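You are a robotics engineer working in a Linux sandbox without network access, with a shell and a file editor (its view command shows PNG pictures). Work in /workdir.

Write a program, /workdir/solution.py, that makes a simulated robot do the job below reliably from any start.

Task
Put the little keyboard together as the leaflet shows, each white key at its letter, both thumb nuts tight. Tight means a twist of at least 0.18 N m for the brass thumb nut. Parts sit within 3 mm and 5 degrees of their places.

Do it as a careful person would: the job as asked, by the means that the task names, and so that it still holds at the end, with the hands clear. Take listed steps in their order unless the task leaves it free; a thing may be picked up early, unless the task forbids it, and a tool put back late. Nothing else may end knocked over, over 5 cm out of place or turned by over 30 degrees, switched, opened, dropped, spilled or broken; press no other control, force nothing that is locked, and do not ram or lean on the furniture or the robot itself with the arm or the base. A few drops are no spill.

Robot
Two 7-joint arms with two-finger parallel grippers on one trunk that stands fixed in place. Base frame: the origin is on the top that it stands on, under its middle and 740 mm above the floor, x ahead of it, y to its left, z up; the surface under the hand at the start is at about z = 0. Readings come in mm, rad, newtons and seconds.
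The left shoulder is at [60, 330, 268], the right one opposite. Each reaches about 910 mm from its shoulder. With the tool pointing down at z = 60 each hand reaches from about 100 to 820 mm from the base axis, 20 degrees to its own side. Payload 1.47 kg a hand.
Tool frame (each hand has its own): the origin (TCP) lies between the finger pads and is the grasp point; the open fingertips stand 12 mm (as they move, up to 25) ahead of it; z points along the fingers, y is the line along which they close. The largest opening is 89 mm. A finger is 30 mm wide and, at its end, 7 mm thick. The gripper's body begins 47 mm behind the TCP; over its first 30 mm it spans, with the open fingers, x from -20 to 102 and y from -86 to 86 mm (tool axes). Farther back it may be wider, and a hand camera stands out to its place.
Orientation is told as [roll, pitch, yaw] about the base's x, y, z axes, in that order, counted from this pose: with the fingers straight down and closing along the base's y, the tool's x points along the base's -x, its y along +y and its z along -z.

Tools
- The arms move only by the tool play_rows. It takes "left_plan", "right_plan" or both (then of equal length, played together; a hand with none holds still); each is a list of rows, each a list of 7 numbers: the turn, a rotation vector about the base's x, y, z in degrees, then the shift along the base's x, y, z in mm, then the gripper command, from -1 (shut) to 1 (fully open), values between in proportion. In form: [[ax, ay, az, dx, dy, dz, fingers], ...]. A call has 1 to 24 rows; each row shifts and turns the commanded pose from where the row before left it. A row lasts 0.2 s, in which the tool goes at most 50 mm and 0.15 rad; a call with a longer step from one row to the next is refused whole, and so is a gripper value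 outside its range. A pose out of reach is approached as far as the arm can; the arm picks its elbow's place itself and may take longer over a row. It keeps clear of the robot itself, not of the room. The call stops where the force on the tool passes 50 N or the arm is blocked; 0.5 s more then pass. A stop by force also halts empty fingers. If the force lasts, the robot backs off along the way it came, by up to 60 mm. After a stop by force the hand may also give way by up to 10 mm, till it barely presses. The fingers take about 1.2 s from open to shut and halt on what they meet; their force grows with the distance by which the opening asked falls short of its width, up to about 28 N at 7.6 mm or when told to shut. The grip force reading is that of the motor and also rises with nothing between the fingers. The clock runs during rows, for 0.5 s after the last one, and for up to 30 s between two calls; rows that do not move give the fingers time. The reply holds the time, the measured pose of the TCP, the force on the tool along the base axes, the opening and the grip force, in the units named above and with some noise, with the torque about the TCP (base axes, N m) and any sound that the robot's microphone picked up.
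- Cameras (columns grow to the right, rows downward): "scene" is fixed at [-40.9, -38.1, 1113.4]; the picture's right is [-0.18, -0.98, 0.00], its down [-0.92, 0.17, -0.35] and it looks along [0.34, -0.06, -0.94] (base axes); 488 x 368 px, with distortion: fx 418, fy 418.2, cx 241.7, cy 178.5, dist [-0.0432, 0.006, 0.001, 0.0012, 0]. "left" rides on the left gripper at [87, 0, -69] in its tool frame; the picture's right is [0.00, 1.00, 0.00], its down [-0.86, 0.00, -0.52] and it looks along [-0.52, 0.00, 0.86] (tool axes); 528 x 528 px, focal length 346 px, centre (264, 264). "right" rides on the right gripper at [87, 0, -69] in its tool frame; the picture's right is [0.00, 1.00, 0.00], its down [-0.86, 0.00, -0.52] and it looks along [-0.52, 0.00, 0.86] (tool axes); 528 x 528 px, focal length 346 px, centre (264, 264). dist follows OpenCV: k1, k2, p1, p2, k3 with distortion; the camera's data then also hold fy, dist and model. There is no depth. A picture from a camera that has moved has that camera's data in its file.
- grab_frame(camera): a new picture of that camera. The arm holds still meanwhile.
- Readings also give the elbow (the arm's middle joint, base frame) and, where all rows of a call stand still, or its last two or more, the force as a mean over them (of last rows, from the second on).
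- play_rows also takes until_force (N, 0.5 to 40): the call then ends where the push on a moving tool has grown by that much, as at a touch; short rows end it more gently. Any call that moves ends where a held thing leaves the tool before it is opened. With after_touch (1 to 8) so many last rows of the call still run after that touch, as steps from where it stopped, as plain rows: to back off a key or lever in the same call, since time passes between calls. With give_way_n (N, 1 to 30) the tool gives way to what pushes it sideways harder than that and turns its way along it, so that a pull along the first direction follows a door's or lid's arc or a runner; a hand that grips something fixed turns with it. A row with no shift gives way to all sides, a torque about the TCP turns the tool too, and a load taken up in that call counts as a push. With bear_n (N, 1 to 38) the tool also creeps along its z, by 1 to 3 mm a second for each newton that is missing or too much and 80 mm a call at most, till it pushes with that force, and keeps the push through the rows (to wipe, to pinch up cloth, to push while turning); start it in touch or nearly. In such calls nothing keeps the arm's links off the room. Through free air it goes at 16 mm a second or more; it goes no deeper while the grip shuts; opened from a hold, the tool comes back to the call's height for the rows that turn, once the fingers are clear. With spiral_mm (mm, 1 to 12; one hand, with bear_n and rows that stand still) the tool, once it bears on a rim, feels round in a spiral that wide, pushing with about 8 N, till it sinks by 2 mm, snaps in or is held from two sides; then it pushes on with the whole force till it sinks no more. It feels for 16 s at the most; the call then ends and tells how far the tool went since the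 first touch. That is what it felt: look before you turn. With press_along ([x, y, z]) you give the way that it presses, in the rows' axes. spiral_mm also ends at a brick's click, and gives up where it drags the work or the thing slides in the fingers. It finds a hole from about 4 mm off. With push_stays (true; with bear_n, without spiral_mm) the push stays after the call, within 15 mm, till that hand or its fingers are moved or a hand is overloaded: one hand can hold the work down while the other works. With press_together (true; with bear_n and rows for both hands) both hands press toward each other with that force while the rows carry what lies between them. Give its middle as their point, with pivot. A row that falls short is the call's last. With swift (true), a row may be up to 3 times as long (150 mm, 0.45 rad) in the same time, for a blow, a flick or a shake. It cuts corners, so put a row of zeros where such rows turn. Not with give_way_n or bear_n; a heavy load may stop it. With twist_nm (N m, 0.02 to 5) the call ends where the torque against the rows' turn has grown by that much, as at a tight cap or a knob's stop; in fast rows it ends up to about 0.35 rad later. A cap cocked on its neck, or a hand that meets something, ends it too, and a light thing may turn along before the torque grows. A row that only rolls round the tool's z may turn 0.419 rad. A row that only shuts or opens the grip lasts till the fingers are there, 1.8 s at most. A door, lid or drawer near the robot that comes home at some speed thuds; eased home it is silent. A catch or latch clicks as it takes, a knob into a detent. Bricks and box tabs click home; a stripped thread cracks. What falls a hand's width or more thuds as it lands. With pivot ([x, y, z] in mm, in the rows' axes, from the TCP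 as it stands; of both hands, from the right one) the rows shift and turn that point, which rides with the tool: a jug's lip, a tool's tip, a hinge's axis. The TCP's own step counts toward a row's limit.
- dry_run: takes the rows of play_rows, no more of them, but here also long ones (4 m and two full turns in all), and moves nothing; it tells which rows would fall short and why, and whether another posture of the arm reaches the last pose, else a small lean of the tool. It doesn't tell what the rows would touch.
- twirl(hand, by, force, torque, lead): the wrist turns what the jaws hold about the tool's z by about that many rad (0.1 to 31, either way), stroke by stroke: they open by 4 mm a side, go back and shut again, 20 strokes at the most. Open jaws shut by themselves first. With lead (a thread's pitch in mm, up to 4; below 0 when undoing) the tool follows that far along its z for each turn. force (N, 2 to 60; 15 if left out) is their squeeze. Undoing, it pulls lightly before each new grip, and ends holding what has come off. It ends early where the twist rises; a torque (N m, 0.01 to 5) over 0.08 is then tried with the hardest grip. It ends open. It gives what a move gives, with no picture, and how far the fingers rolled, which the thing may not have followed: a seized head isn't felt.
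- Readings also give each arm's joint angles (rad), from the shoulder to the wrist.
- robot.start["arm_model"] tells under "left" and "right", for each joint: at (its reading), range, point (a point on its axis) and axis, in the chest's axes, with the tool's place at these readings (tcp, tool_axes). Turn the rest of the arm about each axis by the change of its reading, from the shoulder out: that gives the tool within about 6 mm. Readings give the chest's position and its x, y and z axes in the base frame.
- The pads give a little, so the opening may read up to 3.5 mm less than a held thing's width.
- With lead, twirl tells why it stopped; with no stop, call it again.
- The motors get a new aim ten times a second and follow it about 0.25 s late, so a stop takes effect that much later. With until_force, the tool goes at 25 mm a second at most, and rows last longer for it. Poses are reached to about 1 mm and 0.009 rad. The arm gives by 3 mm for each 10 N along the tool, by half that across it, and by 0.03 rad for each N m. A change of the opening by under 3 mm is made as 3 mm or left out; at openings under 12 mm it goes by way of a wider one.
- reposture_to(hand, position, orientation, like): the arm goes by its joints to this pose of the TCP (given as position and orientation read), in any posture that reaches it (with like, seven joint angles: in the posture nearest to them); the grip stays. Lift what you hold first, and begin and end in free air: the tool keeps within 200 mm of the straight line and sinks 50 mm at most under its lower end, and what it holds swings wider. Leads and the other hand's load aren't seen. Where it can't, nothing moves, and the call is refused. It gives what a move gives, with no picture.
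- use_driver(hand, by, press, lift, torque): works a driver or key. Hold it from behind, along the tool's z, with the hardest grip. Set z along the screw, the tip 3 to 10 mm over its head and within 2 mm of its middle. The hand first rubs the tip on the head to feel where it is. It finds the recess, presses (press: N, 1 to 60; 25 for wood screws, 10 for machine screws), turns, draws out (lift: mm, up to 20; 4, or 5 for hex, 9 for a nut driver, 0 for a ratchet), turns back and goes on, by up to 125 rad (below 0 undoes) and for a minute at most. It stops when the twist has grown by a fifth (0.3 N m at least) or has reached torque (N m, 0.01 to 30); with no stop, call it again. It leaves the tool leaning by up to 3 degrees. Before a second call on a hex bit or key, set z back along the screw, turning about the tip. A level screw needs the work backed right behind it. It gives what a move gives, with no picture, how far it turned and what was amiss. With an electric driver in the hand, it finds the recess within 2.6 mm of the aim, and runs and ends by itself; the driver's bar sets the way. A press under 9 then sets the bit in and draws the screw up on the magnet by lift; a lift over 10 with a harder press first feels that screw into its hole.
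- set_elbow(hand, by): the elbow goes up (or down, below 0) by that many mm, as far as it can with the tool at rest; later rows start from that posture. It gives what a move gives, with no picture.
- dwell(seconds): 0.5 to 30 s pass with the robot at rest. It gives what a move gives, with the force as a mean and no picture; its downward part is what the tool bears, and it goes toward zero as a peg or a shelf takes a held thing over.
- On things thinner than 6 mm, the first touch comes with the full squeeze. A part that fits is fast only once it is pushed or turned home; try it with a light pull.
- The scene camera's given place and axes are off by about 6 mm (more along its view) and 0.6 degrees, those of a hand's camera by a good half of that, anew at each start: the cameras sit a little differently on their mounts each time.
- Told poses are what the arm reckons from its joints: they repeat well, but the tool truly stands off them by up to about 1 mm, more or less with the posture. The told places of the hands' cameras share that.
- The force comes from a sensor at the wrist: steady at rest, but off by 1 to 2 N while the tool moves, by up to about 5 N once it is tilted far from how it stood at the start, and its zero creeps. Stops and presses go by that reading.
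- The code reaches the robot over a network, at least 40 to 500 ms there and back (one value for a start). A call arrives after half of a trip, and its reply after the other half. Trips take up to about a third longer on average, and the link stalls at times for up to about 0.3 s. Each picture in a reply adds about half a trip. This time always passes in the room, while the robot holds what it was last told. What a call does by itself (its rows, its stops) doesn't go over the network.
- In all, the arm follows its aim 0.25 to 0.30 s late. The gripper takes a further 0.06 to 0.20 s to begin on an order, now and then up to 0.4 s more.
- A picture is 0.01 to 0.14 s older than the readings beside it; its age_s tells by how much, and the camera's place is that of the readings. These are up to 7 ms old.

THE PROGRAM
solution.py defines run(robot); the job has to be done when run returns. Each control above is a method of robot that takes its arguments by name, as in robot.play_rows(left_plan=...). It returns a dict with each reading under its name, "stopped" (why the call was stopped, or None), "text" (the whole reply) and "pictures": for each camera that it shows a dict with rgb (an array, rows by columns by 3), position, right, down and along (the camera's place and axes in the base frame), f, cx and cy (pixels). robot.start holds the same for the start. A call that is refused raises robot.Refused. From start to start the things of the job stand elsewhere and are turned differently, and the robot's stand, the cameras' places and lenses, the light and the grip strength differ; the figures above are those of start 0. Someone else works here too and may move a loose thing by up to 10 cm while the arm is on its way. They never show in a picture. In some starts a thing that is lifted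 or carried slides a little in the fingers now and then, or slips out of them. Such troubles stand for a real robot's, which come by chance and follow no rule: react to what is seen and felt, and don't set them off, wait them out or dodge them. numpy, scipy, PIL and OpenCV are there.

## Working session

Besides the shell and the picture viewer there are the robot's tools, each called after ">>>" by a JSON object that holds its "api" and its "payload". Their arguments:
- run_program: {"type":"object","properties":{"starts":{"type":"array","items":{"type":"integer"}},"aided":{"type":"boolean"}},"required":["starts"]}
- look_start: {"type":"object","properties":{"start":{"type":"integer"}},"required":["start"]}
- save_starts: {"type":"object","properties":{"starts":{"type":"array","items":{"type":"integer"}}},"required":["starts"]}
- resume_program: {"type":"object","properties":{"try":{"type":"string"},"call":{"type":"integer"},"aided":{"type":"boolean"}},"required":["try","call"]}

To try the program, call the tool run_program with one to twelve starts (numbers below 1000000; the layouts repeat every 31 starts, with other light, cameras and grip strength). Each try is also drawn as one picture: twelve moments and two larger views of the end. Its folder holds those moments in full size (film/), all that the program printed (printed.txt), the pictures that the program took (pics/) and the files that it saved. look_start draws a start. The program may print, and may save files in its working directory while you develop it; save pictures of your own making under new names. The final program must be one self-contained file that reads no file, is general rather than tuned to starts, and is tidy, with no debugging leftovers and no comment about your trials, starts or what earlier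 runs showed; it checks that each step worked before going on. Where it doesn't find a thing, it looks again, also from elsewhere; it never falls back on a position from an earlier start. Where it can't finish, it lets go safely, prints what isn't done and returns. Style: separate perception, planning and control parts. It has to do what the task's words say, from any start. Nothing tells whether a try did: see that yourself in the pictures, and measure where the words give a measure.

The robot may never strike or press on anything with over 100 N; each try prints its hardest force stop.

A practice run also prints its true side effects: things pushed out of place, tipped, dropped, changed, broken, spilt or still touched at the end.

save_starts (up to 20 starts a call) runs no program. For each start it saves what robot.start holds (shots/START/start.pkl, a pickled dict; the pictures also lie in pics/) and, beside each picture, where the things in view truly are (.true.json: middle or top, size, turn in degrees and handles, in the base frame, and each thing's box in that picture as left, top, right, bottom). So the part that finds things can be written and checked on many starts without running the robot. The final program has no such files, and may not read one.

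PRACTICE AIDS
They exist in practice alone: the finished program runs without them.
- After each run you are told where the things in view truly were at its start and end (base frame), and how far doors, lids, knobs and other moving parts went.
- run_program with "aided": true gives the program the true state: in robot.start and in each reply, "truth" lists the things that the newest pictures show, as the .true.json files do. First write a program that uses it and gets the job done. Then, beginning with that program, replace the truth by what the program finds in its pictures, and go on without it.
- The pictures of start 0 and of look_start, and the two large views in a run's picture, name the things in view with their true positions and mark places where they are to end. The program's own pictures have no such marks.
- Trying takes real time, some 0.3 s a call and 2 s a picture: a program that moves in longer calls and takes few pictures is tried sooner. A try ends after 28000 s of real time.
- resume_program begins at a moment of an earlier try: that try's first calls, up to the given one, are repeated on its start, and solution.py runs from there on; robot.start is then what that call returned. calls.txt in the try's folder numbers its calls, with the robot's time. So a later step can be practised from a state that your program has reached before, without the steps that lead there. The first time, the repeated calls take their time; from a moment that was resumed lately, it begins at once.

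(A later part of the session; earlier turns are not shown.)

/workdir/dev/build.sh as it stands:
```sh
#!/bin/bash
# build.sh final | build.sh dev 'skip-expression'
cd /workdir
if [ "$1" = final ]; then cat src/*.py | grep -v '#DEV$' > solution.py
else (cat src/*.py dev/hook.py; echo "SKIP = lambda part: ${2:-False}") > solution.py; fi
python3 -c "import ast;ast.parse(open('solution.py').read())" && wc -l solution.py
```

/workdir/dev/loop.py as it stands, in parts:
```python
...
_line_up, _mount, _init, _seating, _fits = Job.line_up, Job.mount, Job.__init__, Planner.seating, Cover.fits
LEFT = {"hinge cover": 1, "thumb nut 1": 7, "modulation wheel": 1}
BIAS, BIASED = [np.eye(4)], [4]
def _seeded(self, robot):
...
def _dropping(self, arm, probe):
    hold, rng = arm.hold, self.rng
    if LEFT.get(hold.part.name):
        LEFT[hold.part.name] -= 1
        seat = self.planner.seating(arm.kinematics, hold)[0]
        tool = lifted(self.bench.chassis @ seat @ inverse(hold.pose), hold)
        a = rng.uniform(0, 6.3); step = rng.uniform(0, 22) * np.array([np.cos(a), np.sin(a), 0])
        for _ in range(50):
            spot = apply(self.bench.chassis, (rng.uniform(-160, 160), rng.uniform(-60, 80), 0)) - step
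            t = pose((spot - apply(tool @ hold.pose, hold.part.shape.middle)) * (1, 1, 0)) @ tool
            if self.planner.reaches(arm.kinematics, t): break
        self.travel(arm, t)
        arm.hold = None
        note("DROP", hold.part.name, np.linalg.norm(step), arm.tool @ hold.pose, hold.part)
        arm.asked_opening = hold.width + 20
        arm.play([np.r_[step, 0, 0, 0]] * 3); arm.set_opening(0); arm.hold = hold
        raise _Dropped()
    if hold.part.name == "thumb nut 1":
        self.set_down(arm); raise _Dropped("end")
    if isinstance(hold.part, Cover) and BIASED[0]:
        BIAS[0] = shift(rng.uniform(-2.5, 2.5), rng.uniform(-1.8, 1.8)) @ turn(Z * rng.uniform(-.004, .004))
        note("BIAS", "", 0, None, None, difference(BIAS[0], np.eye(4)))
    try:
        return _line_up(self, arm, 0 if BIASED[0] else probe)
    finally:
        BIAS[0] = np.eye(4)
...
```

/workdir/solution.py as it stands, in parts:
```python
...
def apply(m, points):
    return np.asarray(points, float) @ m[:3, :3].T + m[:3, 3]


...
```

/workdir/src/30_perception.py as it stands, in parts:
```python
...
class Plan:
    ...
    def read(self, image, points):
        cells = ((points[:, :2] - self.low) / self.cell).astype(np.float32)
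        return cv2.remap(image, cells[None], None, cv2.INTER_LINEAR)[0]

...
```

```bash
cd /workdir; cat src/20_kit.py
```

```text
# =============================================================================
# The kit's shapes
# =============================================================================
# Chassis frame: origin under its middle, x from the low to the high notes,
# y towards the hinge pins, z up. A part's axes are parallel to these when it
# is seated; a key's origin lies under its hole.

BOARD_SIZE = (360.0, 900.0)
BOARD_TOP = 11.0
BENCH_ENDS, BENCH_BACK = 690.0, 410.0  # from the board's middle; beyond them stands other furniture

KEY_PITCH = 23.5
KEYS_FROM, KEYS_TO = -60.0, 128.0
LANES = [3 * KEY_PITCH / 5] * 5 + [4 * KEY_PITCH / 7] * 7 + [KEY_PITCH]
PIN_X = KEYS_FROM + np.cumsum(LANES) - np.array(LANES) / 2
PIN_Y, PIN_TOP = 69.75, 41.0
STUD_X, STUD_TOP = (-73.0, 141.0), 57.2
WHEEL_X, WHEEL_Y, BLOCK_TOP = (-131.0, -95.0), -40.3, 50.5
KEY_SEAT, WHEEL_SEAT, COVER_SEAT, NUT_SEAT = 18.3, 42.5, 28.8, 45.6

WHITE_LANES = {"C": 0, "D": 2, "E": 4, "F": 5, "G": 7, "A": 9, "B": 11, "C'": 12}
BLACK_LANES = (1, 3, 6, 8, 10)
WHITE_HEIGHT, HEAD_WIDTH, BLACK_HEIGHT, BLACK_WIDTH, TAB_HEIGHT, TAB_WIDTH = 17.9, 22.5, 29.7, 11.4, 9.9, 12.0
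STICKER_Y, STICKER_RADIUS = -124.2, 8.5
WHEEL_RADIUS, WHEEL_WIDTH = 24.6, 13.8
COVER_SIZE, COVER_HOLLOW = (236.0, 31.8, 17.0), ((-96.0, 96.0), (-12.6, 12.6))
NUT_RADIUS, NUT_HEIGHT, NUT_COLLAR, NUT_THREAD = 13.0, 15.7, 5.1, 6.1


def head_x(letter):
    """Where a white key's head and its letter lie along the chassis."""
    return KEYS_FROM + KEY_PITCH * (list(WHITE_LANES).index(letter) + 0.5)


def head_offset(letter):
    return head_x(letter) - PIN_X[WHITE_LANES[letter]]


def chassis_shape():
    keys, deck, rail = (KEYS_FROM, KEYS_TO), 15.0, 18.6
    solids = [box((-155, 155), (-91.5, 91.5), (0, deck), "rounded")]
    solids += [prism((s * 155, s * 167), [(-93, 0), (93, 0), (93, 37), (-55, 37), (-93, 23)], "rounded")
               for s in (-1, 1)]
    solids += [box(keys, ys, (deck, rail), "felt") for ys in ((55.6, 77.6), (-22.2, -8.2), (-70.2, -42.2))]
    solids.append(box(keys, (-2.1, 47.7), (deck, 16.4), "circuit"))
    for x in PIN_X:
        rings = [circle((x, PIN_Y, z), r, count=8) for z, r in ((rail, 2), (35, 2), (PIN_TOP, 0.6))]
        solids.append(Solid(np.vstack(rings), "brass"))
    for x in STUD_X:
        solids.append(cylinder((x, PIN_Y, (deck + COVER_SEAT) / 2), 7.5, COVER_SEAT - deck, 2, 8, "rounded"))
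        solids.append(cylinder((x, PIN_Y, (COVER_SEAT + STUD_TOP) / 2), 3.1, STUD_TOP - COVER_SEAT, 2, 12, "steel"))
    solids += [box((-152.7, -73.3), ys, (deck, BLOCK_TOP), "block") for ys in ((-74, -69), (-11.2, -6.5))]
    for xs in ((-152.7, -139.5), (-122.5, -103.5), (-86.5, -73.3)):
        solids.append(box(xs, (WHEEL_Y - 3.6, WHEEL_Y + 3.6), (deck, 39.8), "block"))
        for s, end in ((-1, -69), (1, -11.2)):
            notch = [(WHEEL_Y + s * y, z) for y, z in ((7.4, BLOCK_TOP), (3.6, 46.8), (3.6, deck))]
            solids.append(prism(xs, [(end, deck), (end, BLOCK_TOP), *notch], "block"))
    marks = [(rectangle(keys, (-90.9, -74.5), deck), Z)]
    marks += [(circle((x, 22.6, 18), 4, count=10), Z) for x in PIN_X]
    for x in map(head_x, WHITE_LANES):
        solids.append(Solid([(x + s * half, y, z) for s in (-1, 1) for y in (-58.2, -50.2)
                             for half, z in ((8.6, rail), (8.6, 24.5), (5.1, 31.5))], "post"))
        marks.append((rectangle((x - 9.9, x + 9.9), (-90.9, -74.5), deck), Z))
    return Shape(solids, marks, spacing=4.0)


def key_tab():
    hole = circle((0, 0, TAB_HEIGHT), 2.6, count=12)
    return box((-TAB_WIDTH / 2, TAB_WIDTH / 2), (-17.3, 6.8), (0, TAB_HEIGHT)), (hole, Z)


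def white_key_shape(letter):
    middle, tail = head_offset(letter), (LANES[WHITE_LANES[letter]] - 1) / 2
    head = (middle - HEAD_WIDTH / 2, middle + HEAD_WIDTH / 2)
    tab, hole = key_tab()
    solids = [tab, box((-tail, tail), (-96, -17.3), (0, WHITE_HEIGHT)),
              box(head, (-140.2, -96), (0, WHITE_HEIGHT)), box(head, (-142, -140.2), (15.6, WHITE_HEIGHT))]
    sticker = circle((middle, STICKER_Y, WHITE_HEIGHT), STICKER_RADIUS, count=20)
    hollow = rectangle((middle - 9.3, middle + 9.3), (-138, -98), 0)
    return Shape(solids, [hole, (sticker, Z), (hollow, -Z)])


def black_key_shape():
    tab, hole = key_tab()
    profile = [(-95, 0), (-95, 18), (-90.3, BLACK_HEIGHT), (-17.3, BLACK_HEIGHT), (-17.3, 0)]
    return Shape([tab, prism((-BLACK_WIDTH / 2, BLACK_WIDTH / 2), profile)], [hole], spacing=2.0)


def wheel_shape():
    return Shape([cylinder((0, 0, 0), WHEEL_RADIUS, WHEEL_WIDTH, 0, 32),
                  cylinder((0, 0, 0), 2.8, 30, 0, 10, "steel")])


def cover_shape():
    length, width, height = COVER_SIZE
    reach = (STUD_X[1] - STUD_X[0]) / 2
    marks = [(circle((s * reach, 0, z), 3.7, count=12), normal)
             for s in (-1, 1) for z, normal in ((height, Z), (0, -Z))]
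    marks.append((rectangle(*COVER_HOLLOW, 0), -Z))
    return Shape([box((-length / 2, length / 2), (-width / 2, width / 2), (0, height))], marks, spacing=3.5)


def upturned_hollow():
    """The long edges of the cover's hollow, where they show if its underside is taken for its top."""
    rim = rectangle(*COVER_HOLLOW, COVER_SIZE[2])
    return Shape([box(*COVER_HOLLOW, (0, COVER_SIZE[2]), "rounded")], [(rim[:2], Z), (rim[2:], Z)], spacing=5.0)


def nut_shape():
    rim = [circle((0, 0, z), NUT_RADIUS - knurl, count=32) for z, knurl in ((NUT_COLLAR, 0.2), (NUT_HEIGHT, 0.55))]
    solids = [Solid(np.vstack(rim)), cylinder((0, 0, NUT_COLLAR / 2), 7, NUT_COLLAR, 2, 12)]
    return Shape(solids, [(circle((0, 0, z), 3.1, count=12), n) for z, n in ((NUT_HEIGHT, Z), (0, -Z))])


def surroundings_shape():
    """The board with its rack, the bench with what borders it, and the leaflet, in the board's frame."""
    depth, width = np.array(BOARD_SIZE) / 2
    leaflet = [(depth + x, y, z) for x, z in ((24, 0), (160, 270), (200, 270), (200, 0)) for y in (-195, 240)]
    borders = [box((-900, 900), (s * BENCH_ENDS, s * 1200), (0, 200), "rounded") for s in (-1, 1)]
    borders.append(box((BENCH_BACK, 900), (-1200, 1200), (0, 900), "rounded"))
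    return Shape([box((-depth, depth), (-width, width), (0, BOARD_TOP)),
                  box((-60, -18), (-300, -195), (BOARD_TOP, BOARD_TOP + 4)),
                  box((-900, 900), (-1200, 1200), (-300, 0), "rounded"), Solid(leaflet), *borders], spacing=8.0)


CHASSIS, SURROUNDINGS = chassis_shape(), surroundings_shape()
SHOULDERS = np.array([(60.0, 330.0), (60.0, -330.0)])
STAND = Shape([cylinder((*place, 160), 66, 320) for place in SHOULDERS] + [cylinder((10, 0, 500), 50, 1000)],
              spacing=25.0)

# The hand, in its tool frame.
FULL_OPENING = 89.0
CAMERA_PLACE, CAMERA_SLANT = np.array([87.0, 0.0, -69.0]), 0.543


def fingertip(opening):
    """How far the fingertips stand ahead of the TCP; they swing on 55 mm links."""
    return np.sqrt(55 ** 2 - (35.5 - (FULL_OPENING - opening) / 2) ** 2) - 30


@functools.lru_cache(maxsize=None)
def finger_solids(opening):
    half, tip = opening / 2, fingertip(opening)
    outlines = [(15, [(half, tip), (half + 7, tip), (half + 7, tip - 40), (half, tip - 40)]),
                (15, [(half, tip - 8.5), (half + 10.3, tip - 8.5), (half + 11, tip - 17),
                      (half + 11, tip - 41), (half, tip - 41)]),
                (17, [(half + 4, tip - 40), (half + 17, tip - 40), (half + 42, tip - 72),
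                      (45, -100), (10, -80), (half + 1, tip - 52)])]
    return [prism((-width, width), [(s * y, z) for y, z in outline])
            for s in (-1, 1) for width, outline in outlines]


def pad_edges(opening):
    """Points on the edges of the pads that stand out in the hand's picture, their tangents, and the way out."""
    tip = fingertip(opening) - 2
    rows = [((x, s * opening / 2, tip), X, Z) for s in (-1, 1) for x in np.arange(-11, 12, 1.5)]
    rows += [((-14.35, s * opening / 2, tip - z), Z, -X) for s in (-1, 1) for z in np.arange(3, 30, 1.5)]
    return [np.array(column) for column in zip(*rows)]


@functools.lru_cache(maxsize=None)
def hand_shape(narrow, wide):
    """The room that the hand takes up while its fingers move between two openings."""
    fingers = [Solid(np.r_[a.corners, b.corners]) for a, b in zip(finger_solids(narrow), finger_solids(wide))]
    return Shape(fingers + [box((-20, 20), (-45, 45), (-80, -47)), box((-40, 40), (-52, 52), (-150, -77)),
                            box((-68, -40), (-25, 25), (-140, -85)), box((20, 110), (-30, 30), (-125, -47)),
                            cylinder((0, 0, -225), 50, 150, 2, 8)], spacing=6.0)


class Grip:
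    """A way to hold a part: a point of it between the pads, where the fingers point, and the camera's side.

    on_pad: where that point lies on the pads, in tool axes from the middle of their end
    """

    def __init__(self, point, along, camera_side, width, cost=0.0, lean=0.0, on_pad=(0, 0, 0), seats=False):
        axes = np.c_[camera_side, np.cross(along, camera_side), along]
        self.tool = pose(point, axes) @ turn(Y * lean) @ inverse(pose(on_pad + Z * fingertip(width)))
        self.along, self.width, self.cost, self.seats = along, round(width, 1), cost + abs(lean), seats
        self.firm = not any(on_pad)


def spare_grips(tips, along, across, width, cost=0.5):
    """Grips that serve to move a part or to turn it over, though not to seat it."""
    return [Grip(tips - 12 * abs(np.sin(lean)) * along, along, side * across, width, cost, lean)
            for side in (1, -1) for lean in (0, -0.18, 0.18, -0.35, 0.35, -0.7, 0.7)]


def nips(edge, along, across, width, bites):
    """Grips on just the edge of a part, by the pads' ends or corners, to get it out of a cramped place."""
    ways = [(0, 0)] + [(way * lean, -way * 10.5) for way in (1, -1) for lean in (0, 0.35, 0.78)]
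    return [Grip(edge, along, side * across, width, 0.6 + 8 / bite + abs(aside) / 50, lean, (aside, 0, -bite))
            for side in (1, -1) for lean, aside in ways for bite in bites]


def tab_grips():
    """Grips on a key's tab, for when nothing else of it is free."""
    return [grip for side in (-1, 1)
            for grip in spare_grips((side * 2.5, 0, TAB_HEIGHT / 2), side * X, Y, TAB_HEIGHT, 1.5)
            + spare_grips((0, 0, TAB_HEIGHT / 2 + side * 2.5), side * Z, Y, TAB_WIDTH, 1.5)]


def turns(axis, count):
    return [turn(axis * 2 * np.pi * k / count) for k in range(count)]


class Part:
    """One loose piece of the kit, and what is known of it.

    paint, footprints: its colour, and the lengths and widths of the patch that it may show from above
    doubt, telltale: how easily shadows and other things pass for it, and edges that it must not show
    rests: the ways in which it may lie when that patch runs along x
    symmetries: the turns that leave it as it is
    entry, leeway: how high over its seat it first meets the chassis, and from how far it finds its own way
    pose, last_seen: where it lies loose, and where it is to be looked for
    seated: its pose in the chassis' frame, once it is in place
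    """

    letter, axis, doubt, telltale, leeway, on_studs, needs_turning = None, None, 0.0, None, 3.5, False, False
    symmetries = [np.eye(4)]

    def __init__(self, name, shape, seat):
        self.name, self.shape, self.seat = name, shape, seat
        self.pose, self.last_seen, self.seated = None, None, None
        points = np.random.default_rng(0).uniform(shape.low, shape.high, (400, 3))
        self.core = points[shape.distance(points) < -1.5]

    def misfit(self, where):
        """How far a pose in the chassis' frame is from the seat: distance and angle."""
        distance = np.linalg.norm(apply(where, self.shape.middle) - apply(self.seat, self.shape.middle))
        if self.axis is not None:
            return distance, min(angle_between((where @ s)[:3, :3] @ self.axis, self.axis) for s in self.symmetries)
        return distance, min(np.linalg.norm(turn_vector(where @ s)) for s in self.symmetries)

    def fits(self, where, distance=2.5, angle=0.07):
        return bool(np.less(self.misfit(where), (distance, angle)).all())


class WhiteKey(Part):
    paint, footprints, entry = "white", [(146, 18)], PIN_TOP - KEY_SEAT
    rests = [turn(Z * np.pi / 2) @ way @ roll for roll in turns(Y, 8) for way in turns(Z, 2)]

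    def __init__(self, letter):
        lane = WHITE_LANES[letter]
        super().__init__(f"white key {letter}", white_key_shape(letter), shift(PIN_X[lane], PIN_Y, KEY_SEAT))
        self.letter, tail = letter, LANES[lane] - 1
        self.grips = [Grip((0, y, WHITE_HEIGHT - depth), -Z, Y, tail, abs(y + 68) / 100 + (12 - depth) / 40, seats=True)
                      for y in (-76, -68, -56, -40) for depth in (12, 8)]
        for y in (-68, -40):
            self.grips += spare_grips((0, y, 7), -Z, Y, tail) + spare_grips((0, y, 11), Z, Y, tail)
        for side, shallow in itertools.product((-1, 1), (0, 4, 6.5)):
            tips = (head_offset(letter) - side * shallow, -118, WHITE_HEIGHT / 2)
            self.grips += spare_grips(tips, side * X, Y, WHITE_HEIGHT, 0.5 + shallow / 20)
        for side in (-1, 1):
            self.grips += spare_grips((side * 2.5, -34, WHITE_HEIGHT / 2), side * X, Y, WHITE_HEIGHT, 1.0)
            self.grips += spare_grips((head_offset(letter), -122, 9 + side * 2), side * Z, Y, HEAD_WIDTH, 1.0)
        self.grips += tab_grips()


class BlackKey(Part):
    paint, footprints, doubt, entry = "black", [(100, 15), (90, 30)], 0.08, PIN_TOP - KEY_SEAT
    rests = [turn(Z * np.pi / 2) @ way @ roll for roll in turns(Y, 4) for way in turns(Z, 2)]

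    def __init__(self, number, lane):
        super().__init__(f"black key {number}", black_key_shape(), shift(PIN_X[lane], PIN_Y, KEY_SEAT))
        self.grips = [Grip((0, y, BLACK_HEIGHT - 10), -Z, Y, BLACK_WIDTH, abs(y + 56) / 100, seats=True)
                      for y in (-76, -66, -56, -46, -36)]
        for y in (-78, -56, -36):
            self.grips += spare_grips((0, y, 15), -Z, Y, BLACK_WIDTH, 0.5 + abs(y + 56) / 100)
        self.grips += spare_grips((0, -56.2, 13.5), -Z, X, 77.7, 1.3)
        self.grips += spare_grips((0, -36, 12), Z, Y, BLACK_WIDTH) + tab_grips()
        for side in (-1, 1):
            self.grips += spare_grips((side * 2.5, -80, BLACK_HEIGHT / 2), side * X, Y, BLACK_HEIGHT)
            self.grips += spare_grips((side * 2.5, -32, BLACK_HEIGHT / 2), side * X, Y, BLACK_HEIGHT, 0.7)


class Wheel(Part):
    footprints, entry, leeway, axis = [(42, 42)], BLOCK_TOP + WHEEL_RADIUS - WHEEL_SEAT, 7.0, X
    rests = turns(Z, 12)[:6] + [way @ turn(Y * 1.25) for way in turns(Z, 4)]
    symmetries = [way @ roll for way in turns(Z, 2) for roll in turns(X, 24)]

    def __init__(self, name, paint, x):
        super().__init__(name, wheel_shape(), shift(x, WHEEL_Y, WHEEL_SEAT))
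        self.paint = paint
        self.grips = [Grip((0, 0, 10), -Z, Y, WHEEL_WIDTH, seats=True)]
        self.grips += spare_grips((-4, 0, 0), -X, Z, 2 * WHEEL_RADIUS)
        self.grips += nips(Z * WHEEL_RADIUS, -Z, Y, WHEEL_WIDTH, (6, 12))
        self.grips += nips(X * WHEEL_WIDTH / 2, -X, Z, 2 * WHEEL_RADIUS, (5, 9))


class Cover(Part):
    paint, footprints, entry, leeway, on_studs = "red", [(236, 30)], STUD_TOP - COVER_SEAT, 15.0, True
    rests, symmetries, telltale = turns(X, 4), turns(Z, 2), upturned_hollow()

    def __init__(self):
        super().__init__("hinge cover", cover_shape(), shift(np.mean(STUD_X), PIN_Y, COVER_SEAT))
        _, width, height = COVER_SIZE
        self.grips = [Grip((76, 0, height - 8), -Z, side * X, width, seats=True) for side in (-1, 1)]
        for x in (0, 45, 80):
            self.grips += spare_grips((x, 0, height - 11), -Z, X, width, 0.5 + x / 100)
        for x, cost in ((25, 0.5), (75, 1.2)):
            self.grips += spare_grips((x, 0, 11), Z, X, width, cost)
            for side in (-1, 1):
                self.grips += spare_grips((x, 0, height / 2), side * Y, X, height, cost)


class Nut(Part):
    paint, footprints, entry, leeway, axis, on_studs = "brass", [(26, 26)], STUD_TOP - NUT_SEAT, 9.0, Z, True
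    rests = turns(X, 2) + [way @ turn(X * np.pi / 2) for way in turns(Z, 8)]
    symmetries = turns(Z, 12)

    def __init__(self, number, x):
        super().__init__(f"thumb nut {number}", nut_shape(), shift(x, PIN_Y, NUT_SEAT))
        self.needs_turning = True
        self.grips = [Grip((0, 0, NUT_HEIGHT - depth), -Z, X, 2 * NUT_RADIUS, (10 - depth) / 10, seats=True)
                      for depth in (10, 7)]
        self.grips += spare_grips((0, 0, NUT_HEIGHT - 10), -Z, X, 2 * NUT_RADIUS)
        self.grips += [Grip((0, 0, 4), Z, X, 14, 0.5), Grip((0, -4, -11), -Y, Z, 14, 0.5),
                       Grip((0, -4, -11), -Y, -Z, 14, 0.5)]
        self.grips += nips(Z * NUT_HEIGHT, -Z, X, 2 * NUT_RADIUS, (4, 6, 9)) + nips((0, 0, 0), Z, X, 14, (4,))
        self.grips += nips((0, NUT_RADIUS, (NUT_COLLAR + NUT_HEIGHT) / 2), -Y, X, NUT_HEIGHT - NUT_COLLAR, (4, 5.5))


def kit():
    """The parts, in the order of the leaflet."""
    return ([WhiteKey(letter) for letter in WHITE_LANES]
            + [BlackKey(k + 1, lane) for k, lane in enumerate(BLACK_LANES)]
            + [Wheel("pitch wheel", "orange", WHEEL_X[0]), Wheel("modulation wheel", "grey", WHEEL_X[1]), Cover()]
            + [Nut(k + 1, x) for k, x in enumerate(STUD_X)])
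```

```bash
cd /workdir; cat dev/t_all.py; dev/build.sh dev; (time timeout 550 python3 dev/t_all.py 0 4 9 13 21) 2>&1 | tail -40
```

```text
exec(open('dev/off.py').read()); sys.path.insert(0,'dev'); from tab import things
NAMES={'low c':"C",'high c':"C'",**{k:k.upper() for k in 'defgab'}}
def truth_bench(s):
    T=things(s); b=Bench(); start=pickle.load(open(f'shots/{s}/start.pkl','rb')); P={p.name:p for p in b.parts}; k=0
    for t in T:
        n=t['name']; R=turn(Z*np.radians(t['yaw']))
        if 'chassis' in n: b.chassis=shift(*t['centre'][:2],11)@R; b.board=shift(410,round(t['centre'][1]/50)*50)
    for t in T:
        n=t['name']; R=turn(Z*np.radians(t['yaw']))
        if 'chassis' in n: continue
        if 'white' in n: p=P['white key '+NAMES[n[:-10]]]
        elif 'black' in n: k+=1; p=P['black key %d'%k]
        else: p=P[n]
        if t['tilt']>40: R=R@turn(Y*np.pi/2)
        p.pose=p.last_seen=b.settled(p,pose(t['centre'])@R@pose(-p.shape.middle))
    return b,[Kinematics(start,n) for n in('left','right')]
if __name__=='__main__':
  for s in map(int,sys.argv[1:]):
    b,K=truth_bench(s); P=Planner(b,K); o=[]
    for p in b.parts:
        usual=[Hold(p,g,sy) for g in p.grips if g.seats for sy in p.symmetries[:1]]
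        se=''.join('LR'[i] for i,a in enumerate(K) if any(P.seating(a,h) for h in usual))
        if not se: o.append(p.name+' NOSEAT')
        if p.pose is not None:
            r=P.pick(p,p.pose); pt=apply(p.pose,p.shape.middle)
            if r is None: o.append(p.name+' NOPICK %s'%pt.round())
            else:
                a,h,_=r; n=len(P.viewpoints(a,pt)); d=P.seating(a,h)
                if n<2: o.append(p.name+' views %d'%n)
                steps='LR'[K.index(a)]
                for _ in range(5):
                    if P.seating(a,h): break
                    ho=h.grip.along[2]>=0 and P.handover(a,h)
                    if ho: a,h=P.other(a),ho[1]; steps+='h'+'LR'[K.index(a)]; continue
                    T=P.resting_place(a,h)
                    if T is None: steps+=' NOREST'; break
                    p.pose=T@h.pose; r=P.pick(p,p.pose,a)
                    if r is None: steps+=' NOPICK2'; break
                    a,h,_=r; steps+='_'+'LR'[K.index(a)]
                else: steps+=' ENDLESS'
                if len(steps)>1: o.append(p.name.replace('white key ','').replace(' key ','').replace(' wheel','')+' '+steps)
        b.set_seated(p,p.seat)
    print(s,b.chassis[:2,3],'; '.join(o),flush=True)
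2191 solution.py
0 [ 445. -150.] C' L_R
4 [445. 150.] black3 RhL_L; black5 R_R; pitch R_L; modulation RhL
9 [480. -35.] black3 R_R; black4 R_R
13 [445. 150.] pitch R_L
21 [445. 150.] C' LhR_R; pitch R_L

real	0m35.807s
user	0m34.461s
sys	0m1.134s
```

```bash
cd /workdir; sed -n 330,744p src/30_perception.py
```

```text
    def match(self, image, pattern, radius, headings):
        """The best response at each cell to a pattern(x, y) of weights, and its heading."""
        ticks = self.cell * np.arange(-(radius // self.cell), radius // self.cell + 1)
        x, y = np.meshgrid(ticks, ticks)
        responses = np.array([
            cv2.filter2D(image, -1, pattern(c * x + s * y, c * y - s * x).astype(np.float32),
                         borderType=cv2.BORDER_CONSTANT)
            for c, s in zip(np.cos(headings), np.sin(headings))])
        return responses.max(0), headings[responses.argmax(0)]


def redness(view):
    red, green, _ = cv2.split(view.balanced())
    return (red - green) / (red + green + 20)


def find_chassis(views):
    """The chassis' rough pose, from its red felt rails and the green circuit board between them."""
    def rails(x, y):
        inside = (x > KEYS_FROM - 12) & (x < KEYS_TO + 20) & (y > -74) & (y < 90)
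        keys = (x > KEYS_FROM) & (x < KEYS_TO)
        stripes = sum(sign * ((y > a) & (y < b))
                      for sign, a, b in ((1, 56, 78), (-1, -2, 48), (1, -22, -8), (1, -70, -42)))
        weights = (keys * stripes - (keys * stripes)[inside].mean()) * inside
        return weights / np.abs(weights).sum()

    plan = Plan((100, -750), (750, 750), 3)
    image = plan.mosaic(views, [redness(v) for v in views], BOARD_TOP + 18)
    response, headings = plan.match(image, rails, 180, np.radians(np.arange(0, 360, 3)))
    best = np.unravel_index(response.argmax(), response.shape)
    if response[best] < 0.12:
        return None
    rough = shift(*plan.points[best][:2], BOARD_TOP) @ turn(Z * headings[best])
    return fit(CHASSIS, rough, views, (), FLAT_SLACK, (8, 6, 4, 3))


def find_board(views):
    """The pose of the board, from its green mat."""
    def mat(x, y):
        beyond = np.maximum(np.abs(x) - BOARD_SIZE[0] / 2, np.abs(y) - BOARD_SIZE[1] / 2) + 3
        return np.where(beyond < 0, 1.0, -1.0 * (beyond < 20))

    plan = Plan((100, -900), (750, 900), 3)
    image = plan.mosaic(views, [v.paint("mat") - 0.2 for v in views], BOARD_TOP)
    response, headings = plan.match(image, mat, 520, np.radians(np.arange(-10, 10.5, 1)))
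    best = np.unravel_index(response.argmax(), response.shape)
    return pose(plan.points[best]) @ turn(Z * headings[best])


def patch_pattern(length, width):
    """Weights that answer to a patch of a size with little of its paint around it."""
    def pattern(x, y):
        if length == width:
            beyond = np.hypot(x, y) - width / 2
        else:
            beyond = np.maximum(np.abs(x) - length / 2, np.abs(y) - width / 2)
        inside, around = np.clip(0.5 - beyond / 2, 0, 1), np.clip(3 - np.abs(beyond - 7) / 2, 0, 1)
        return inside / inside.sum() - 0.9 * around / around.sum()
    return pattern


def letter_at(ring, views, obstacles, least):
    """The letter whose sticker colour covers a least share of a ring; "" if none does, None if it is hidden."""
    views = [view for view in views if view.shows(ring, obstacles).all()]
    if not views:
        return None
    share, letter = max((np.mean([view.sample(view.paint(letter), ring).mean() for view in views]), letter)
                        for letter in WHITE_LANES)
    return letter if share > least else ""


def paint_share(part, where, views, obstacles):
    """How much of a part at a pose shows its paint, in the view that shows it best."""
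    points = apply(where, part.core)
    shown = [(view, view.shows(points, obstacles)) for view in views]
    return max([view.sample(view.paint(part.paint), points[seen]).mean()
                for view, seen in shown if seen.sum() > 8], default=0.0)


def sticker_agreement(part, where, views, obstacles):
    """How well the stickers in the views agree with a part at a pose, from 0 to 1."""
    if part.letter is None:
        return 1.0
    centre = np.array([head_offset(part.letter), STICKER_Y, WHITE_HEIGHT])
    facing = [view for view in views if unit(view.eye - apply(where, centre)) @ where[:3, 2] > 0.35]
    if facing:
        letter = letter_at(apply(where, circle(centre, STICKER_RADIUS - 2)), facing, obstacles, 0.25)
        if letter == "" and part.letter == "C'":
            return 0.85  # its pale sticker may drown in glare, and no other key has its shape
        return float(letter in (part.letter, None))
    ends = apply(where, [centre - Z * WHITE_HEIGHT / 2, (0, -11, WHITE_HEIGHT / 2)]) + Z * WHITE_HEIGHT / 2
    return float(not any(letter_at(circle(end, STICKER_RADIUS - 3), views, obstacles, least)
                         for end, least in zip(ends, (0.25, 0.55))))


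class EdgeMap:
    """A view's edges by the way in which they run, laid on a plan at some height."""

    angles = np.arange(12) * np.pi / 12

    def __init__(self, view, plan, height):
        self.view, self.plan, self.height = view, plan, height
        (picture,), (seen,) = plan.layers([view], [np.log(view.balanced() + 25)], height)
        down, right = np.gradient(picture, axis=(0, 1))
        across = np.array([np.linalg.norm(down * np.cos(a) - right * np.sin(a), axis=2) for a in self.angles])
        crest = across.max(0) > 0.7 * cv2.dilate(across.max(0), np.ones((3, 3)))
        self.edges = (seen * crest * np.clip((across - 3 * np.roll(across, 6, 0)) / 0.1, 0, 1)).astype(np.float32)
        self.colour = np.ones_like(self.edges[0])

    def cells(self, points):
        eye = self.view.eye
        places = eye + (points - eye) * (self.height - eye[2]) / (points[:, 2:] - eye[2])
        return (places[:, :2] - self.plan.low) / self.plan.cell

    def trace(self, shape, where):
        """The index of the angle, the column and the row for each point of a shape's outline."""
        outline = Outline(self.view, shape, where)
        cells = self.cells(outline.points)
        along = self.cells(outline.points + outline.tangents) - cells
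        ways = np.round(np.arctan2(along[:, 1], along[:, 0]) / self.angles[1]) % len(self.angles)
        return np.c_[ways, cells].round().astype(int)

    def erase(self, shape, where):
        for way, x, y in self.trace(shape, where).clip((0, 1, 1)):
            self.edges[np.arange(way - 1, way + 2) % len(self.angles), y - 1:y + 2, x - 1:x + 2] = 0

    def ask_for(self, paint):
        """Makes it count that a shape is filled evenly with a paint."""
        self.colour = self.plan.mosaic([self.view], [self.view.paint(paint)], self.height) * (1 - self.edges.max(0))

    def matches(self, shape, where, headings, count):
        """Level shifts and turns of a pose that lay the shape's outline on the edges, the best first."""
        middle, rim = apply(where, shape.middle), max(self.edges.shape)
        edges = [np.pad(cv2.GaussianBlur(layer, (0, 0), 0.8), rim) for layer in self.edges]
        colour = np.pad(self.colour, rim, "edge")
        corner = np.r_[0, rim - (middle[:2] - self.plan.low) / self.plan.cell].round().astype(int)
        _, rows, columns = self.edges.shape
        peaks = []
        for angle in headings:
            trace = self.trace(shape, pose(middle) @ turn(Z * angle) @ pose(-middle) @ where) + corner
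            trace = trace[::1 + len(trace) // 300]
            inner = ((trace + trace.mean(0)) / 2).round().astype(int)
            response = (np.mean([edges[way][y:y + rows, x:x + columns] for way, x, y in trace], 0)
                        * np.mean([colour[y:y + rows, x:x + columns] for _, x, y in inner[::3]], 0))
            tops = (response == cv2.dilate(response, np.ones((9, 9)))) & (response > 0.7 * response.max())
            peaks += [(merit, place, angle) for merit, place in zip(response[tops], self.plan.points[tops])]
        found = []
        for _, place, angle in sorted(peaks, key=lambda p: -p[0]):
            if len(found) < count and all(np.linalg.norm(place - p) > 12 or abs(wrap(angle - a)) > 2 for p, a in found):
                found.append((place, angle))
        return [pose(place + Z * middle[2]) @ turn(Z * angle) @ pose(-middle) @ where for place, angle in found]


class Bench:
    """What is known of where the things are."""

    def __init__(self):
        self.parts = kit()
        self.board = self.chassis = None
        self.assembly = CHASSIS

    def things(self, but=None):
        """The assembly and the loose parts, as (shape, pose) pairs."""
        return [(self.assembly, self.chassis)] + [(p.shape, p.pose) for p in self.parts
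                                                   if p.pose is not None and p is not but]

    def things_near(self, point, but=None):
        return [(shape, where) for shape, where in self.things(but)
                if shape.distance(apply(inverse(where), [point]))[0] < 110]

    def obstacles(self, but=None):
        return self.things(but) + [(SURROUNDINGS, self.board), (STAND, np.eye(4))]

    def set_seated(self, part, where):
        """Counts a part to the assembly, at a pose in the chassis' frame, or with None no longer."""
        part.seated, part.pose = where, None
        self.assembly = joined([(CHASSIS, np.eye(4))] + [(p.shape, p.seated) for p in self.parts
                                                         if p.seated is not None], 4.0)

    def swap_twins(self, part):
        """Lets each loose part that is just like this one stand for the next."""
        twins = [p for p in self.parts if p.seated is None and (p.paint, p.letter) == (part.paint, part.letter)]
        for twin, place in zip(twins, [(p.pose, p.last_seen) for p in twins[1:] + twins[:1]]):
            twin.pose, twin.last_seen = place

    def board_margin(self, points):
        """How far points lie within the board's edge."""
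        return (np.array(BOARD_SIZE) / 2 - np.abs(apply(inverse(self.board), points)[..., :2])).min(-1)

    def on_chassis(self, points):
        return (np.abs(apply(inverse(self.chassis), points)[..., :2]) < CHASSIS.high[:2]).all(-1)

    def settled(self, part, where, tipping=0.4):
        """The pose let down onto the bench, the board or the assembly; a long part may tip lengthwise."""
        points, middle = apply(where, part.shape.points), apply(where, part.shape.middle)
        feet = apply(inverse(self.chassis), points * (1, 1, 0))
        ground = np.maximum(BOARD_TOP * (self.board_margin(points) > 3),
                            100 * self.assembly.leaves(feet, np.zeros_like(feet) + 100 * Z))
        along = unit(where[:3, np.argmax(part.shape.high - part.shape.low)] * (1, 1, 0))
        slopes = np.linspace(-tipping, tipping, 81) if part.axis is None else np.zeros(1)
        lifts = (ground - points[:, 2] - np.outer(slopes, (points - middle) @ along)).max(1)
        tipped = turn(np.cross(along, Z) * slopes[lifts.argmin()])
        return pose(middle + Z * lifts.min()) @ tipped @ pose(-middle) @ where

    def patches(self, part, views, plan, count):
        """The likeliest unclaimed patches of the part's paint, as poses on the bench."""
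        ground = BOARD_TOP * (self.board_margin(plan.points) > 0)
        height = cv2.GaussianBlur(ground, (0, 0), 10 / plan.cell) + 0.6 * np.ptp(part.shape.corners[:, 2])
        free = [1 - cv2.dilate(sum(v.silhouette(shape.solids, where) for shape, where in self.things(part)),
                               np.ones((3, 3), np.uint8)).clip(0, 1) for v in views]
        image = plan.mosaic(views, [v.paint(part.paint) * f for v, f in zip(views, free)], height)
        if part.letter:
            sticker = plan.mosaic(views, [v.paint(part.letter) * f for v, f in zip(views, free)], height + 7)
            image = np.maximum(image, sticker)
            sticker = cv2.dilate(cv2.GaussianBlur(sticker, (0, 0), 4 / plan.cell), np.ones((5, 5), np.uint8))
        headings = np.radians(np.arange(0, 180, 3) if part.axis is None else [0])
        matches = [plan.match(image, patch_pattern(*size), size[0] / 2 + 16, headings) for size in part.footprints]
        response, bearing = np.take_along_axis(np.array(matches), np.argmax(matches, 0)[None, :1], 0)[0]
        response[self.on_chassis(plan.points) | (self.board_margin(plan.points) < -190)] = 0
        for shape, where in self.obstacles()[-2:]:
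            likely = response > 0.15
            response[likely] *= shape.distance(apply(inverse(where), plan.points[likely] + 20 * Z)) > 0
        found = []
        while len(found) < 12 and response.max() > 0.15:
            best = np.unravel_index(response.argmax(), response.shape)
            patch, merit = pose(plan.points[best]) @ turn(Z * bearing[best]), response[best]
            if part.letter:
                ends = apply(patch, np.outer((-1, 1), X) * (STICKER_Y - part.shape.middle[1]))
                merit *= 1 + 3 * plan.read(sticker, ends).max()
            found.append((merit, patch))
            local = np.abs(apply(inverse(patch), plan.points))
            response[(local[..., 0] < 0.7 * part.footprints[0][0]) & (local[..., 1] < part.footprints[0][1])] = 0
        return [patch for _, patch in sorted(found, key=lambda f: -f[0])[:count]]

    def tested(self, part, guess, views, level_reaches, free_reaches):
        """A guess fitted to the views: how believable it is, and the pose."""
        place = apply(guess, part.shape.middle)
        near = self.things_near(place, part)
        where = fit(part.shape, guess, views, near, LEVEL_SLACK, level_reaches)
        where = fit(part.shape, where, views, near, LOOSE_SLACK, free_reaches)
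        if part.axis is not None and abs(where[2, :3] @ part.axis) < 0.99:
            up, spoke = where[2, :3], np.roll(part.axis, 2)
            where = where @ turn(part.axis * np.arctan2(np.cross(spoke, up) @ part.axis, spoke @ up))
        obstacles = self.obstacles(part)
        sunk = np.any([shape.distance(apply(inverse(at) @ where, part.core)) < 0 for shape, at in obstacles], 0)
        afloat = max(0, gap([(part.shape, where)], obstacles) - 5)
        colours = min(1, 2 * paint_share(part, where, views, near)) * sticker_agreement(part, where, views, near)
        doubt = part.doubt + CLUTTER * self.on_chassis(place) + sunk.mean() + 0.03 * afloat
        if part.telltale:
            doubt += 0.5 * max(0, support(part.telltale, where, views, near) - 0.15)
        return support(part.shape, where, views, near) * colours - doubt, where

    def improved(self, part, trial, views):
        """Where a trial fits only in part, tries it slid and rolled lengthwise, higher and lower."""
        along, middle = np.eye(3)[np.argmax(part.shape.high - part.shape.low)], pose(part.shape.middle)
        changes = ([pose(along * slide) for slide in (-21, -13, -6, 6, 13, 21)]
                   + [middle @ turn(along * roll) @ inverse(middle) for roll in (-0.9, -0.45, 0.45, 0.9, np.pi)])
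        reached = 0.2
        while reached + 0.02 < trial[0] < CERTAIN:
            reached, where = trial
            guesses = [where @ change for change in changes] + [shift(z=rise) @ where for rise in (-8, 0, 8)]
            trial = best_of([trial] + [self.tested(part, guess, views, (), (5, 4, 3, 2, 1)) for guess in guesses])
        return trial

    def search(self, part, views, plan, guesses=(), least=BELIEVABLE):
        """Looks for a part at some guessed poses and within a plan; tells whether it was found."""
        trials = [self.improved(part, self.tested(part, guess, views, (4,), (4, 3, 2, 1)), views) for guess in guesses]
        for patch in self.patches(part, views, plan, 4):
            seeing = [v for v in views if v.shows(circle(patch[:3, 3] + 20 * Z, 20)).mean() > 0.7]
            seeing = sorted(seeing, key=lambda v: np.linalg.norm(v.eye - patch[:3, 3]))[:3]
            rests = [self.settled(part, patch @ rest @ pose(-part.shape.middle), tipping) for rest in part.rests
                     for tipping in ((0.4, 0) if abs(self.board_margin(patch[:3, 3])) < 20 else (0.4,))]
            rough = sorted((self.tested(part, r, seeing, (9, 6, 4), (4, 2)) for r in rests), key=lambda t: -t[0])
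            for _, where in rough[:3]:
                trials += [self.tested(part, pose(patch[:3, 0] * slide) @ where, seeing, (), (4, 3, 2, 1))
                           for slide in (0, -6, 6, -13, 13)]
            if best_of(trials)[0] > CERTAIN:
                break
        return self.believe(part, trials, least)

    @staticmethod
    def believe(part, trials, least):
        """Takes the best trial as the part's pose if it is good enough, else at most as a place to look."""
        belief, where = best_of(trials)
        part.belief = belief  #DEV
        note("search", part.name, belief, where, part)  #DEV
        part.pose = where if belief > least else None
        if belief > (0.3 if part.last_seen is None else BELIEVABLE):
            part.last_seen = where
        return part.pose is not None

    def search_all(self, views):
        """Looks for all parts; those that are seen most clearly claim their patches first."""
        for least, part in itertools.product((CERTAIN, BELIEVABLE), self.parts):
            if part.pose is None:
                part.last_seen = None
                self.search(part, views, self.whole_plan(), least=least)

    def search_assembly(self, part, views):
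        """Looks for a part that has fallen onto the assembly, in views from straight above."""
        rests = {tuple(rest[2, :3].round(1)): rest for rest in part.rests if np.abs(rest[2, :3]).max() > 0.9}
        headings, guesses = np.radians(np.arange(0, 360, 3 if part.axis is None else 15)), []
        for view in views:
            x, y, _ = view.eye
            edges = EdgeMap(view, Plan((x - 130, y - 130), (x + 130, y + 130), 1.5), ON_THE_KEYS)
            edges.erase(self.assembly, self.chassis)
            edges.ask_for(part.paint)
            for rest in rests.values():
                guesses += edges.matches(part.shape, shift(x + 20, y, ON_THE_KEYS) @ rest @ pose(-part.shape.middle),
                                         headings, 6)
        rough = [self.tested(part, self.settled(part, guess), views, (), (6, 4, 3)) for guess in guesses]
        trials = [self.improved(part, trial, views) for trial in sorted(rough, key=lambda t: -t[0])[:4]]
        return self.believe(part, trials, BELIEVABLE)

    def whole_plan(self):
        x, y = self.board[:2, 3]
        return Plan((20, y - 680), (x + 360, y + 680), 2)

    def locate(self, part, views):
        """Looks for a part around where it was last seen, and checks on the others in view."""
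        x, y, _ = apply(part.last_seen, part.shape.middle)
        plan, gone = Plan((x - 260, y - 260), (x + 260, y + 260), 2), []
        for other in self.parts:
            if other is not part and other.pose is not None and all(
                    v.shows(apply(other.pose, other.core)).mean() > 0.8 for v in views):
                belief, where = self.tested(other, other.pose, views, (3,), (3, 2, 1))
                other.pose = where if belief > BELIEVABLE - 0.15 else None
                gone += [other] * (other.pose is None)
        found = self.search(part, views, plan, [part.last_seen])
        for other in gone:
            self.search(other, views, plan)
        return found

    def still_there(self, part, earlier, view):
        """Refines a part's pose with a new view; tells whether that view bears it out."""
        near = self.things_near(apply(part.pose, part.shape.middle), part)
        views = earlier + [view]
        _, where = self.tested(part, part.pose, views, (), (2, 1, 1))
        flat = self.settled(part, levelled(where, part.shape.middle), 0)
        apart = np.abs(apply(flat, part.shape.corners) - apply(where, part.shape.corners)).max()
        flat = fit(part.shape, flat, views, near, FLAT_SLACK, (2, 1, 1))
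        loss = support(part.shape, where, views, near) - support(part.shape, flat, views, near)
        if apart < (5 if loss < 0.05 else 2):
            where = flat
        closest = fit(part.shape, where, [view], near, (0.3, 0.3, 0.3, 0.005, 0.005, 0.005), (1, 1))
        note("still", part.name, support(part.shape, closest, [view], near), where, part)  #DEV
        if support(part.shape, closest, [view], near) < 0.45:
            return False
        part.pose = part.last_seen = where
        return True

    def fit_chassis(self, guesses, views, obstacles, reaches):
        """Takes the chassis' pose from the best guess, or from a key further on; tells whether the views show it."""
        def best(poses):
            fits = [fit(self.assembly, guess, views, obstacles, FLAT_SLACK, reaches) for guess in poses]
            return best_of((support(self.assembly, where, views, obstacles), where) for where in fits)

        belief, where = best(guesses)
        if belief < CERTAIN:
            rival = best(where @ shift(side * step) for side in (-1, 1) for step in (LANES[0], KEY_PITCH))
            belief, where = rival if rival[0] > belief + 0.06 else (belief, where)
        note("chassis", "", belief, where)  #DEV
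        if belief > CHASSIS_SEEN:
            self.chassis = where
        return belief > CHASSIS_SEEN

    def track_chassis(self, views, obstacles=()):
        """Refines the chassis' pose; tells whether the views show it there."""
        return self.fit_chassis([self.chassis], views, obstacles, (3, 2, 1, 0.5))

    def relocate_chassis(self, view, obstacles):
        """Looks for the chassis around its last place, in a view from high up; tells whether it was found."""
        x, y = self.chassis[:2, 3]
        edges = EdgeMap(view, Plan((x - 340, y - 340), (x + 340, y + 340), 3),
                        BOARD_TOP + self.assembly.points[:, 2].mean())
        guesses = edges.matches(self.assembly, self.chassis, np.radians(np.arange(-60, 61, 1.5)), 4)
        return self.fit_chassis(guesses, [view], obstacles, (8, 5, 3, 2))

    def sits(self, part, views):
        """The part's pose in the chassis' frame if the views show it in its seat rather than above, else None."""
        others = [(CHASSIS, self.chassis)] + [(p.shape, self.chassis @ p.seated)
                                              for p in self.parts if p.seated is not None and p is not part]
        fits = [fit(part.shape, shift(z=rise) @ self.chassis @ part.seat, views, others, SEAT_SLACK, (2, 1.5, 1))
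                for rise in (0, 5, 10)]
        edges, where = best_of((support(part.shape, at, views, others) - 0.18 * (at is not fits[0]), at) for at in fits)
        local = inverse(self.chassis) @ where
        belief = (edges + paint_share(part, where, views, others)) / 2
        note("sits", part.name, belief, where, part, difference(local, part.seat))  #DEV
        return local if part.fits(local) and belief > 0.4 + 2 * part.doubt else None


def find_in_hand(part, expected, view, obstacles=()):
    """A held part's pose in the tool frame; between the pads it can only slide and swivel.

    One view tells little of depth, so the part is taken not to have slid unless the view says so.
    """
    pads = shift(z=fingertip(view.opening) - 5)
    swivels = part.axis is None or abs(expected[1, :3] @ part.axis) < 0.9
    firm, loose = (2, 0.5, 0.1, 0.02, 0.005, 0.006), (2, 0.5, 2, 0.02, 0.1 if swivels else 0.002, 0.006)

    def tested(slide, sink, swivel, slack):
        guess = view.tool @ pads @ turn(Y * swivel) @ inverse(pads) @ shift(slide, 0, sink) @ expected
        where = fit(part.shape, guess, [view], obstacles, slack, (2.5, 1.5, 0.8, 0.5), view.tool[:3, :3])
        moved = difference(inverse(view.tool @ pads) @ where @ inverse(expected) @ pads, np.eye(4))
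        doubt = 0.09 * (slack is loose) + 0.01 * min(np.linalg.norm(moved[:3]), 10) + 0.1 * abs(moved[4])
        return support(part.shape, where, [view], obstacles) - doubt, where

    trials = [tested(0, 0, 0, firm), tested(0, 0, 0, loose)]
    for angles in ((0,), (-0.1, 0.1), (-0.2, 0.2), (-0.33, 0.33), (-0.48, 0.48))[:5 if swivels else 1]:
        enough, slides = (0.67, range(-12, 13, 3)) if any(angles) else (0.72, range(-24, 25, 3))
        if best_of(trials)[0] < enough:
            trials += [tested(*way, loose) for way in itertools.product(slides, (-3, 0, 3, 6), angles)]
    belief, where = best_of(trials)
    note("inhand", part.name, belief, where, part, difference(inverse(view.tool) @ where, expected))  #DEV
    return inverse(view.tool) @ where if belief > 0.4 else None
```

```bash
cd /workdir
python3 - <<'E'
s=open('dev/loop.py').read()
s=s.replace('LEFT = {"hinge cover": 1, "thumb nut 1": 7, "modulation wheel": 1}','LEFT = {"hinge cover": 2, "thumb nut 1": 6, "modulation wheel": 2}')
s=s.replace('BIASED = [np.eye(4)], [4]','BIASED = [np.eye(4)], [2]')
s=s.replace('step = rng.uniform(0, 22)','step = rng.uniform(0, 8 if hold.part.axis is not None else 22)')
s=s.replace('spot = apply(self.bench.chassis, (rng.uniform(-160, 160), rng.uniform(-60, 80), 0)) - step',
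'''at = (rng.uniform(-160, 160), rng.uniform(-60, 80), 0)
            if hold.part.axis is not None:
                at = (rng.uniform(-145, -70), rng.uniform(0, 80), 0)
                if isinstance(hold.part, Nut) and rng.random() < .55: at = (rng.uniform(132, 152), rng.uniform(-60, 45), 0)
            spot = apply(self.bench.chassis, at) - step''')
open('dev/loop2.py','w').write(s)
E
dev/build.sh dev; cat dev/loop2.py >> solution.py; python3 -c "import ast;ast.parse(open('solution.py').read())"; sed -n 1,330p src/30_perception.py | head -5; cat dev/hook.py
```

```text
2191 solution.py


# =============================================================================
# Perception
# =============================================================================


# ---- development only ----
import pickle as _pickle, time as _time, traceback as _tb
_LOG, _NOTES, _PIC, _LINES, _print = [], [], [0], [], print
def print(text):
    _LINES.append(text)
def note(kind, name, value, where=None, part=None, extra=None):
    _NOTES.append((kind, name, value, where, extra, _PIC[0], len(_LOG)))
    s = "" if where is None else "%s yaw %.1f tilt %.1f" % ((apply(where, part.shape.middle) if part else where[:3, 3]).round(1).tolist(), np.degrees(heading(where[:3, 0])), np.degrees(np.arccos(np.clip(where[2, 2], -1, 1))))
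    if extra is not None: s += " d %s %s" % (extra[:3].round(1).tolist(), (extra[3:] * 1000).round().astype(int).tolist())
    print("  #%d p%d %s %s %.2f %s" % (len(_LOG), _PIC[0], kind, name, value, s))
def skip(part):
    return SKIP(part)
class _Recorder:
    def __init__(self, robot):
        self._robot, self.start, self.Refused = robot, robot.start, robot.Refused
    def __getattr__(self, control):
        def call(**arguments):
            try:
                reply = getattr(self._robot, control)(**arguments)
            except self.Refused as e:
                _LOG.append((control, arguments, str(e))); raise
            kept = dict(reply)
            kept["pictures"] = {k: {**p, "rgb": cv2.imencode(".png", np.asarray(p["rgb"], np.uint8))[1]} for k, p in (reply.get("pictures") or {}).items()}
            _PIC[0] += len(kept["pictures"]); _LOG.append((control, arguments, kept))
            if reply["stopped"]: print("  #%d stopped: %s" % (len(_LOG), reply["stopped"][:70]))
            return reply
        return call
_run = run
def run(robot):
    t = _time.time(), _time.process_time()
    try:
        _run(_Recorder(robot))
    except Exception:
        print("Traceback " + _tb.format_exc()[-850:])
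    _pickle.dump(({k: v for k, v in robot.start.items() if k != "pictures"}, _LOG, _NOTES), open("log.pkl", "wb"))
    open("notes.txt", "w").write("\n".join(_LINES) + "\n")
    _print("\n".join(l[:900 if "Traceback" in l else 110] for l in dict.fromkeys(_LINES) if not l.startswith("  #")))
    _print("calls %d pics %d real %.0f cpu %.0f" % (len(_LOG), _PIC[0], _time.time() - t[0], _time.process_time() - t[1]))
```

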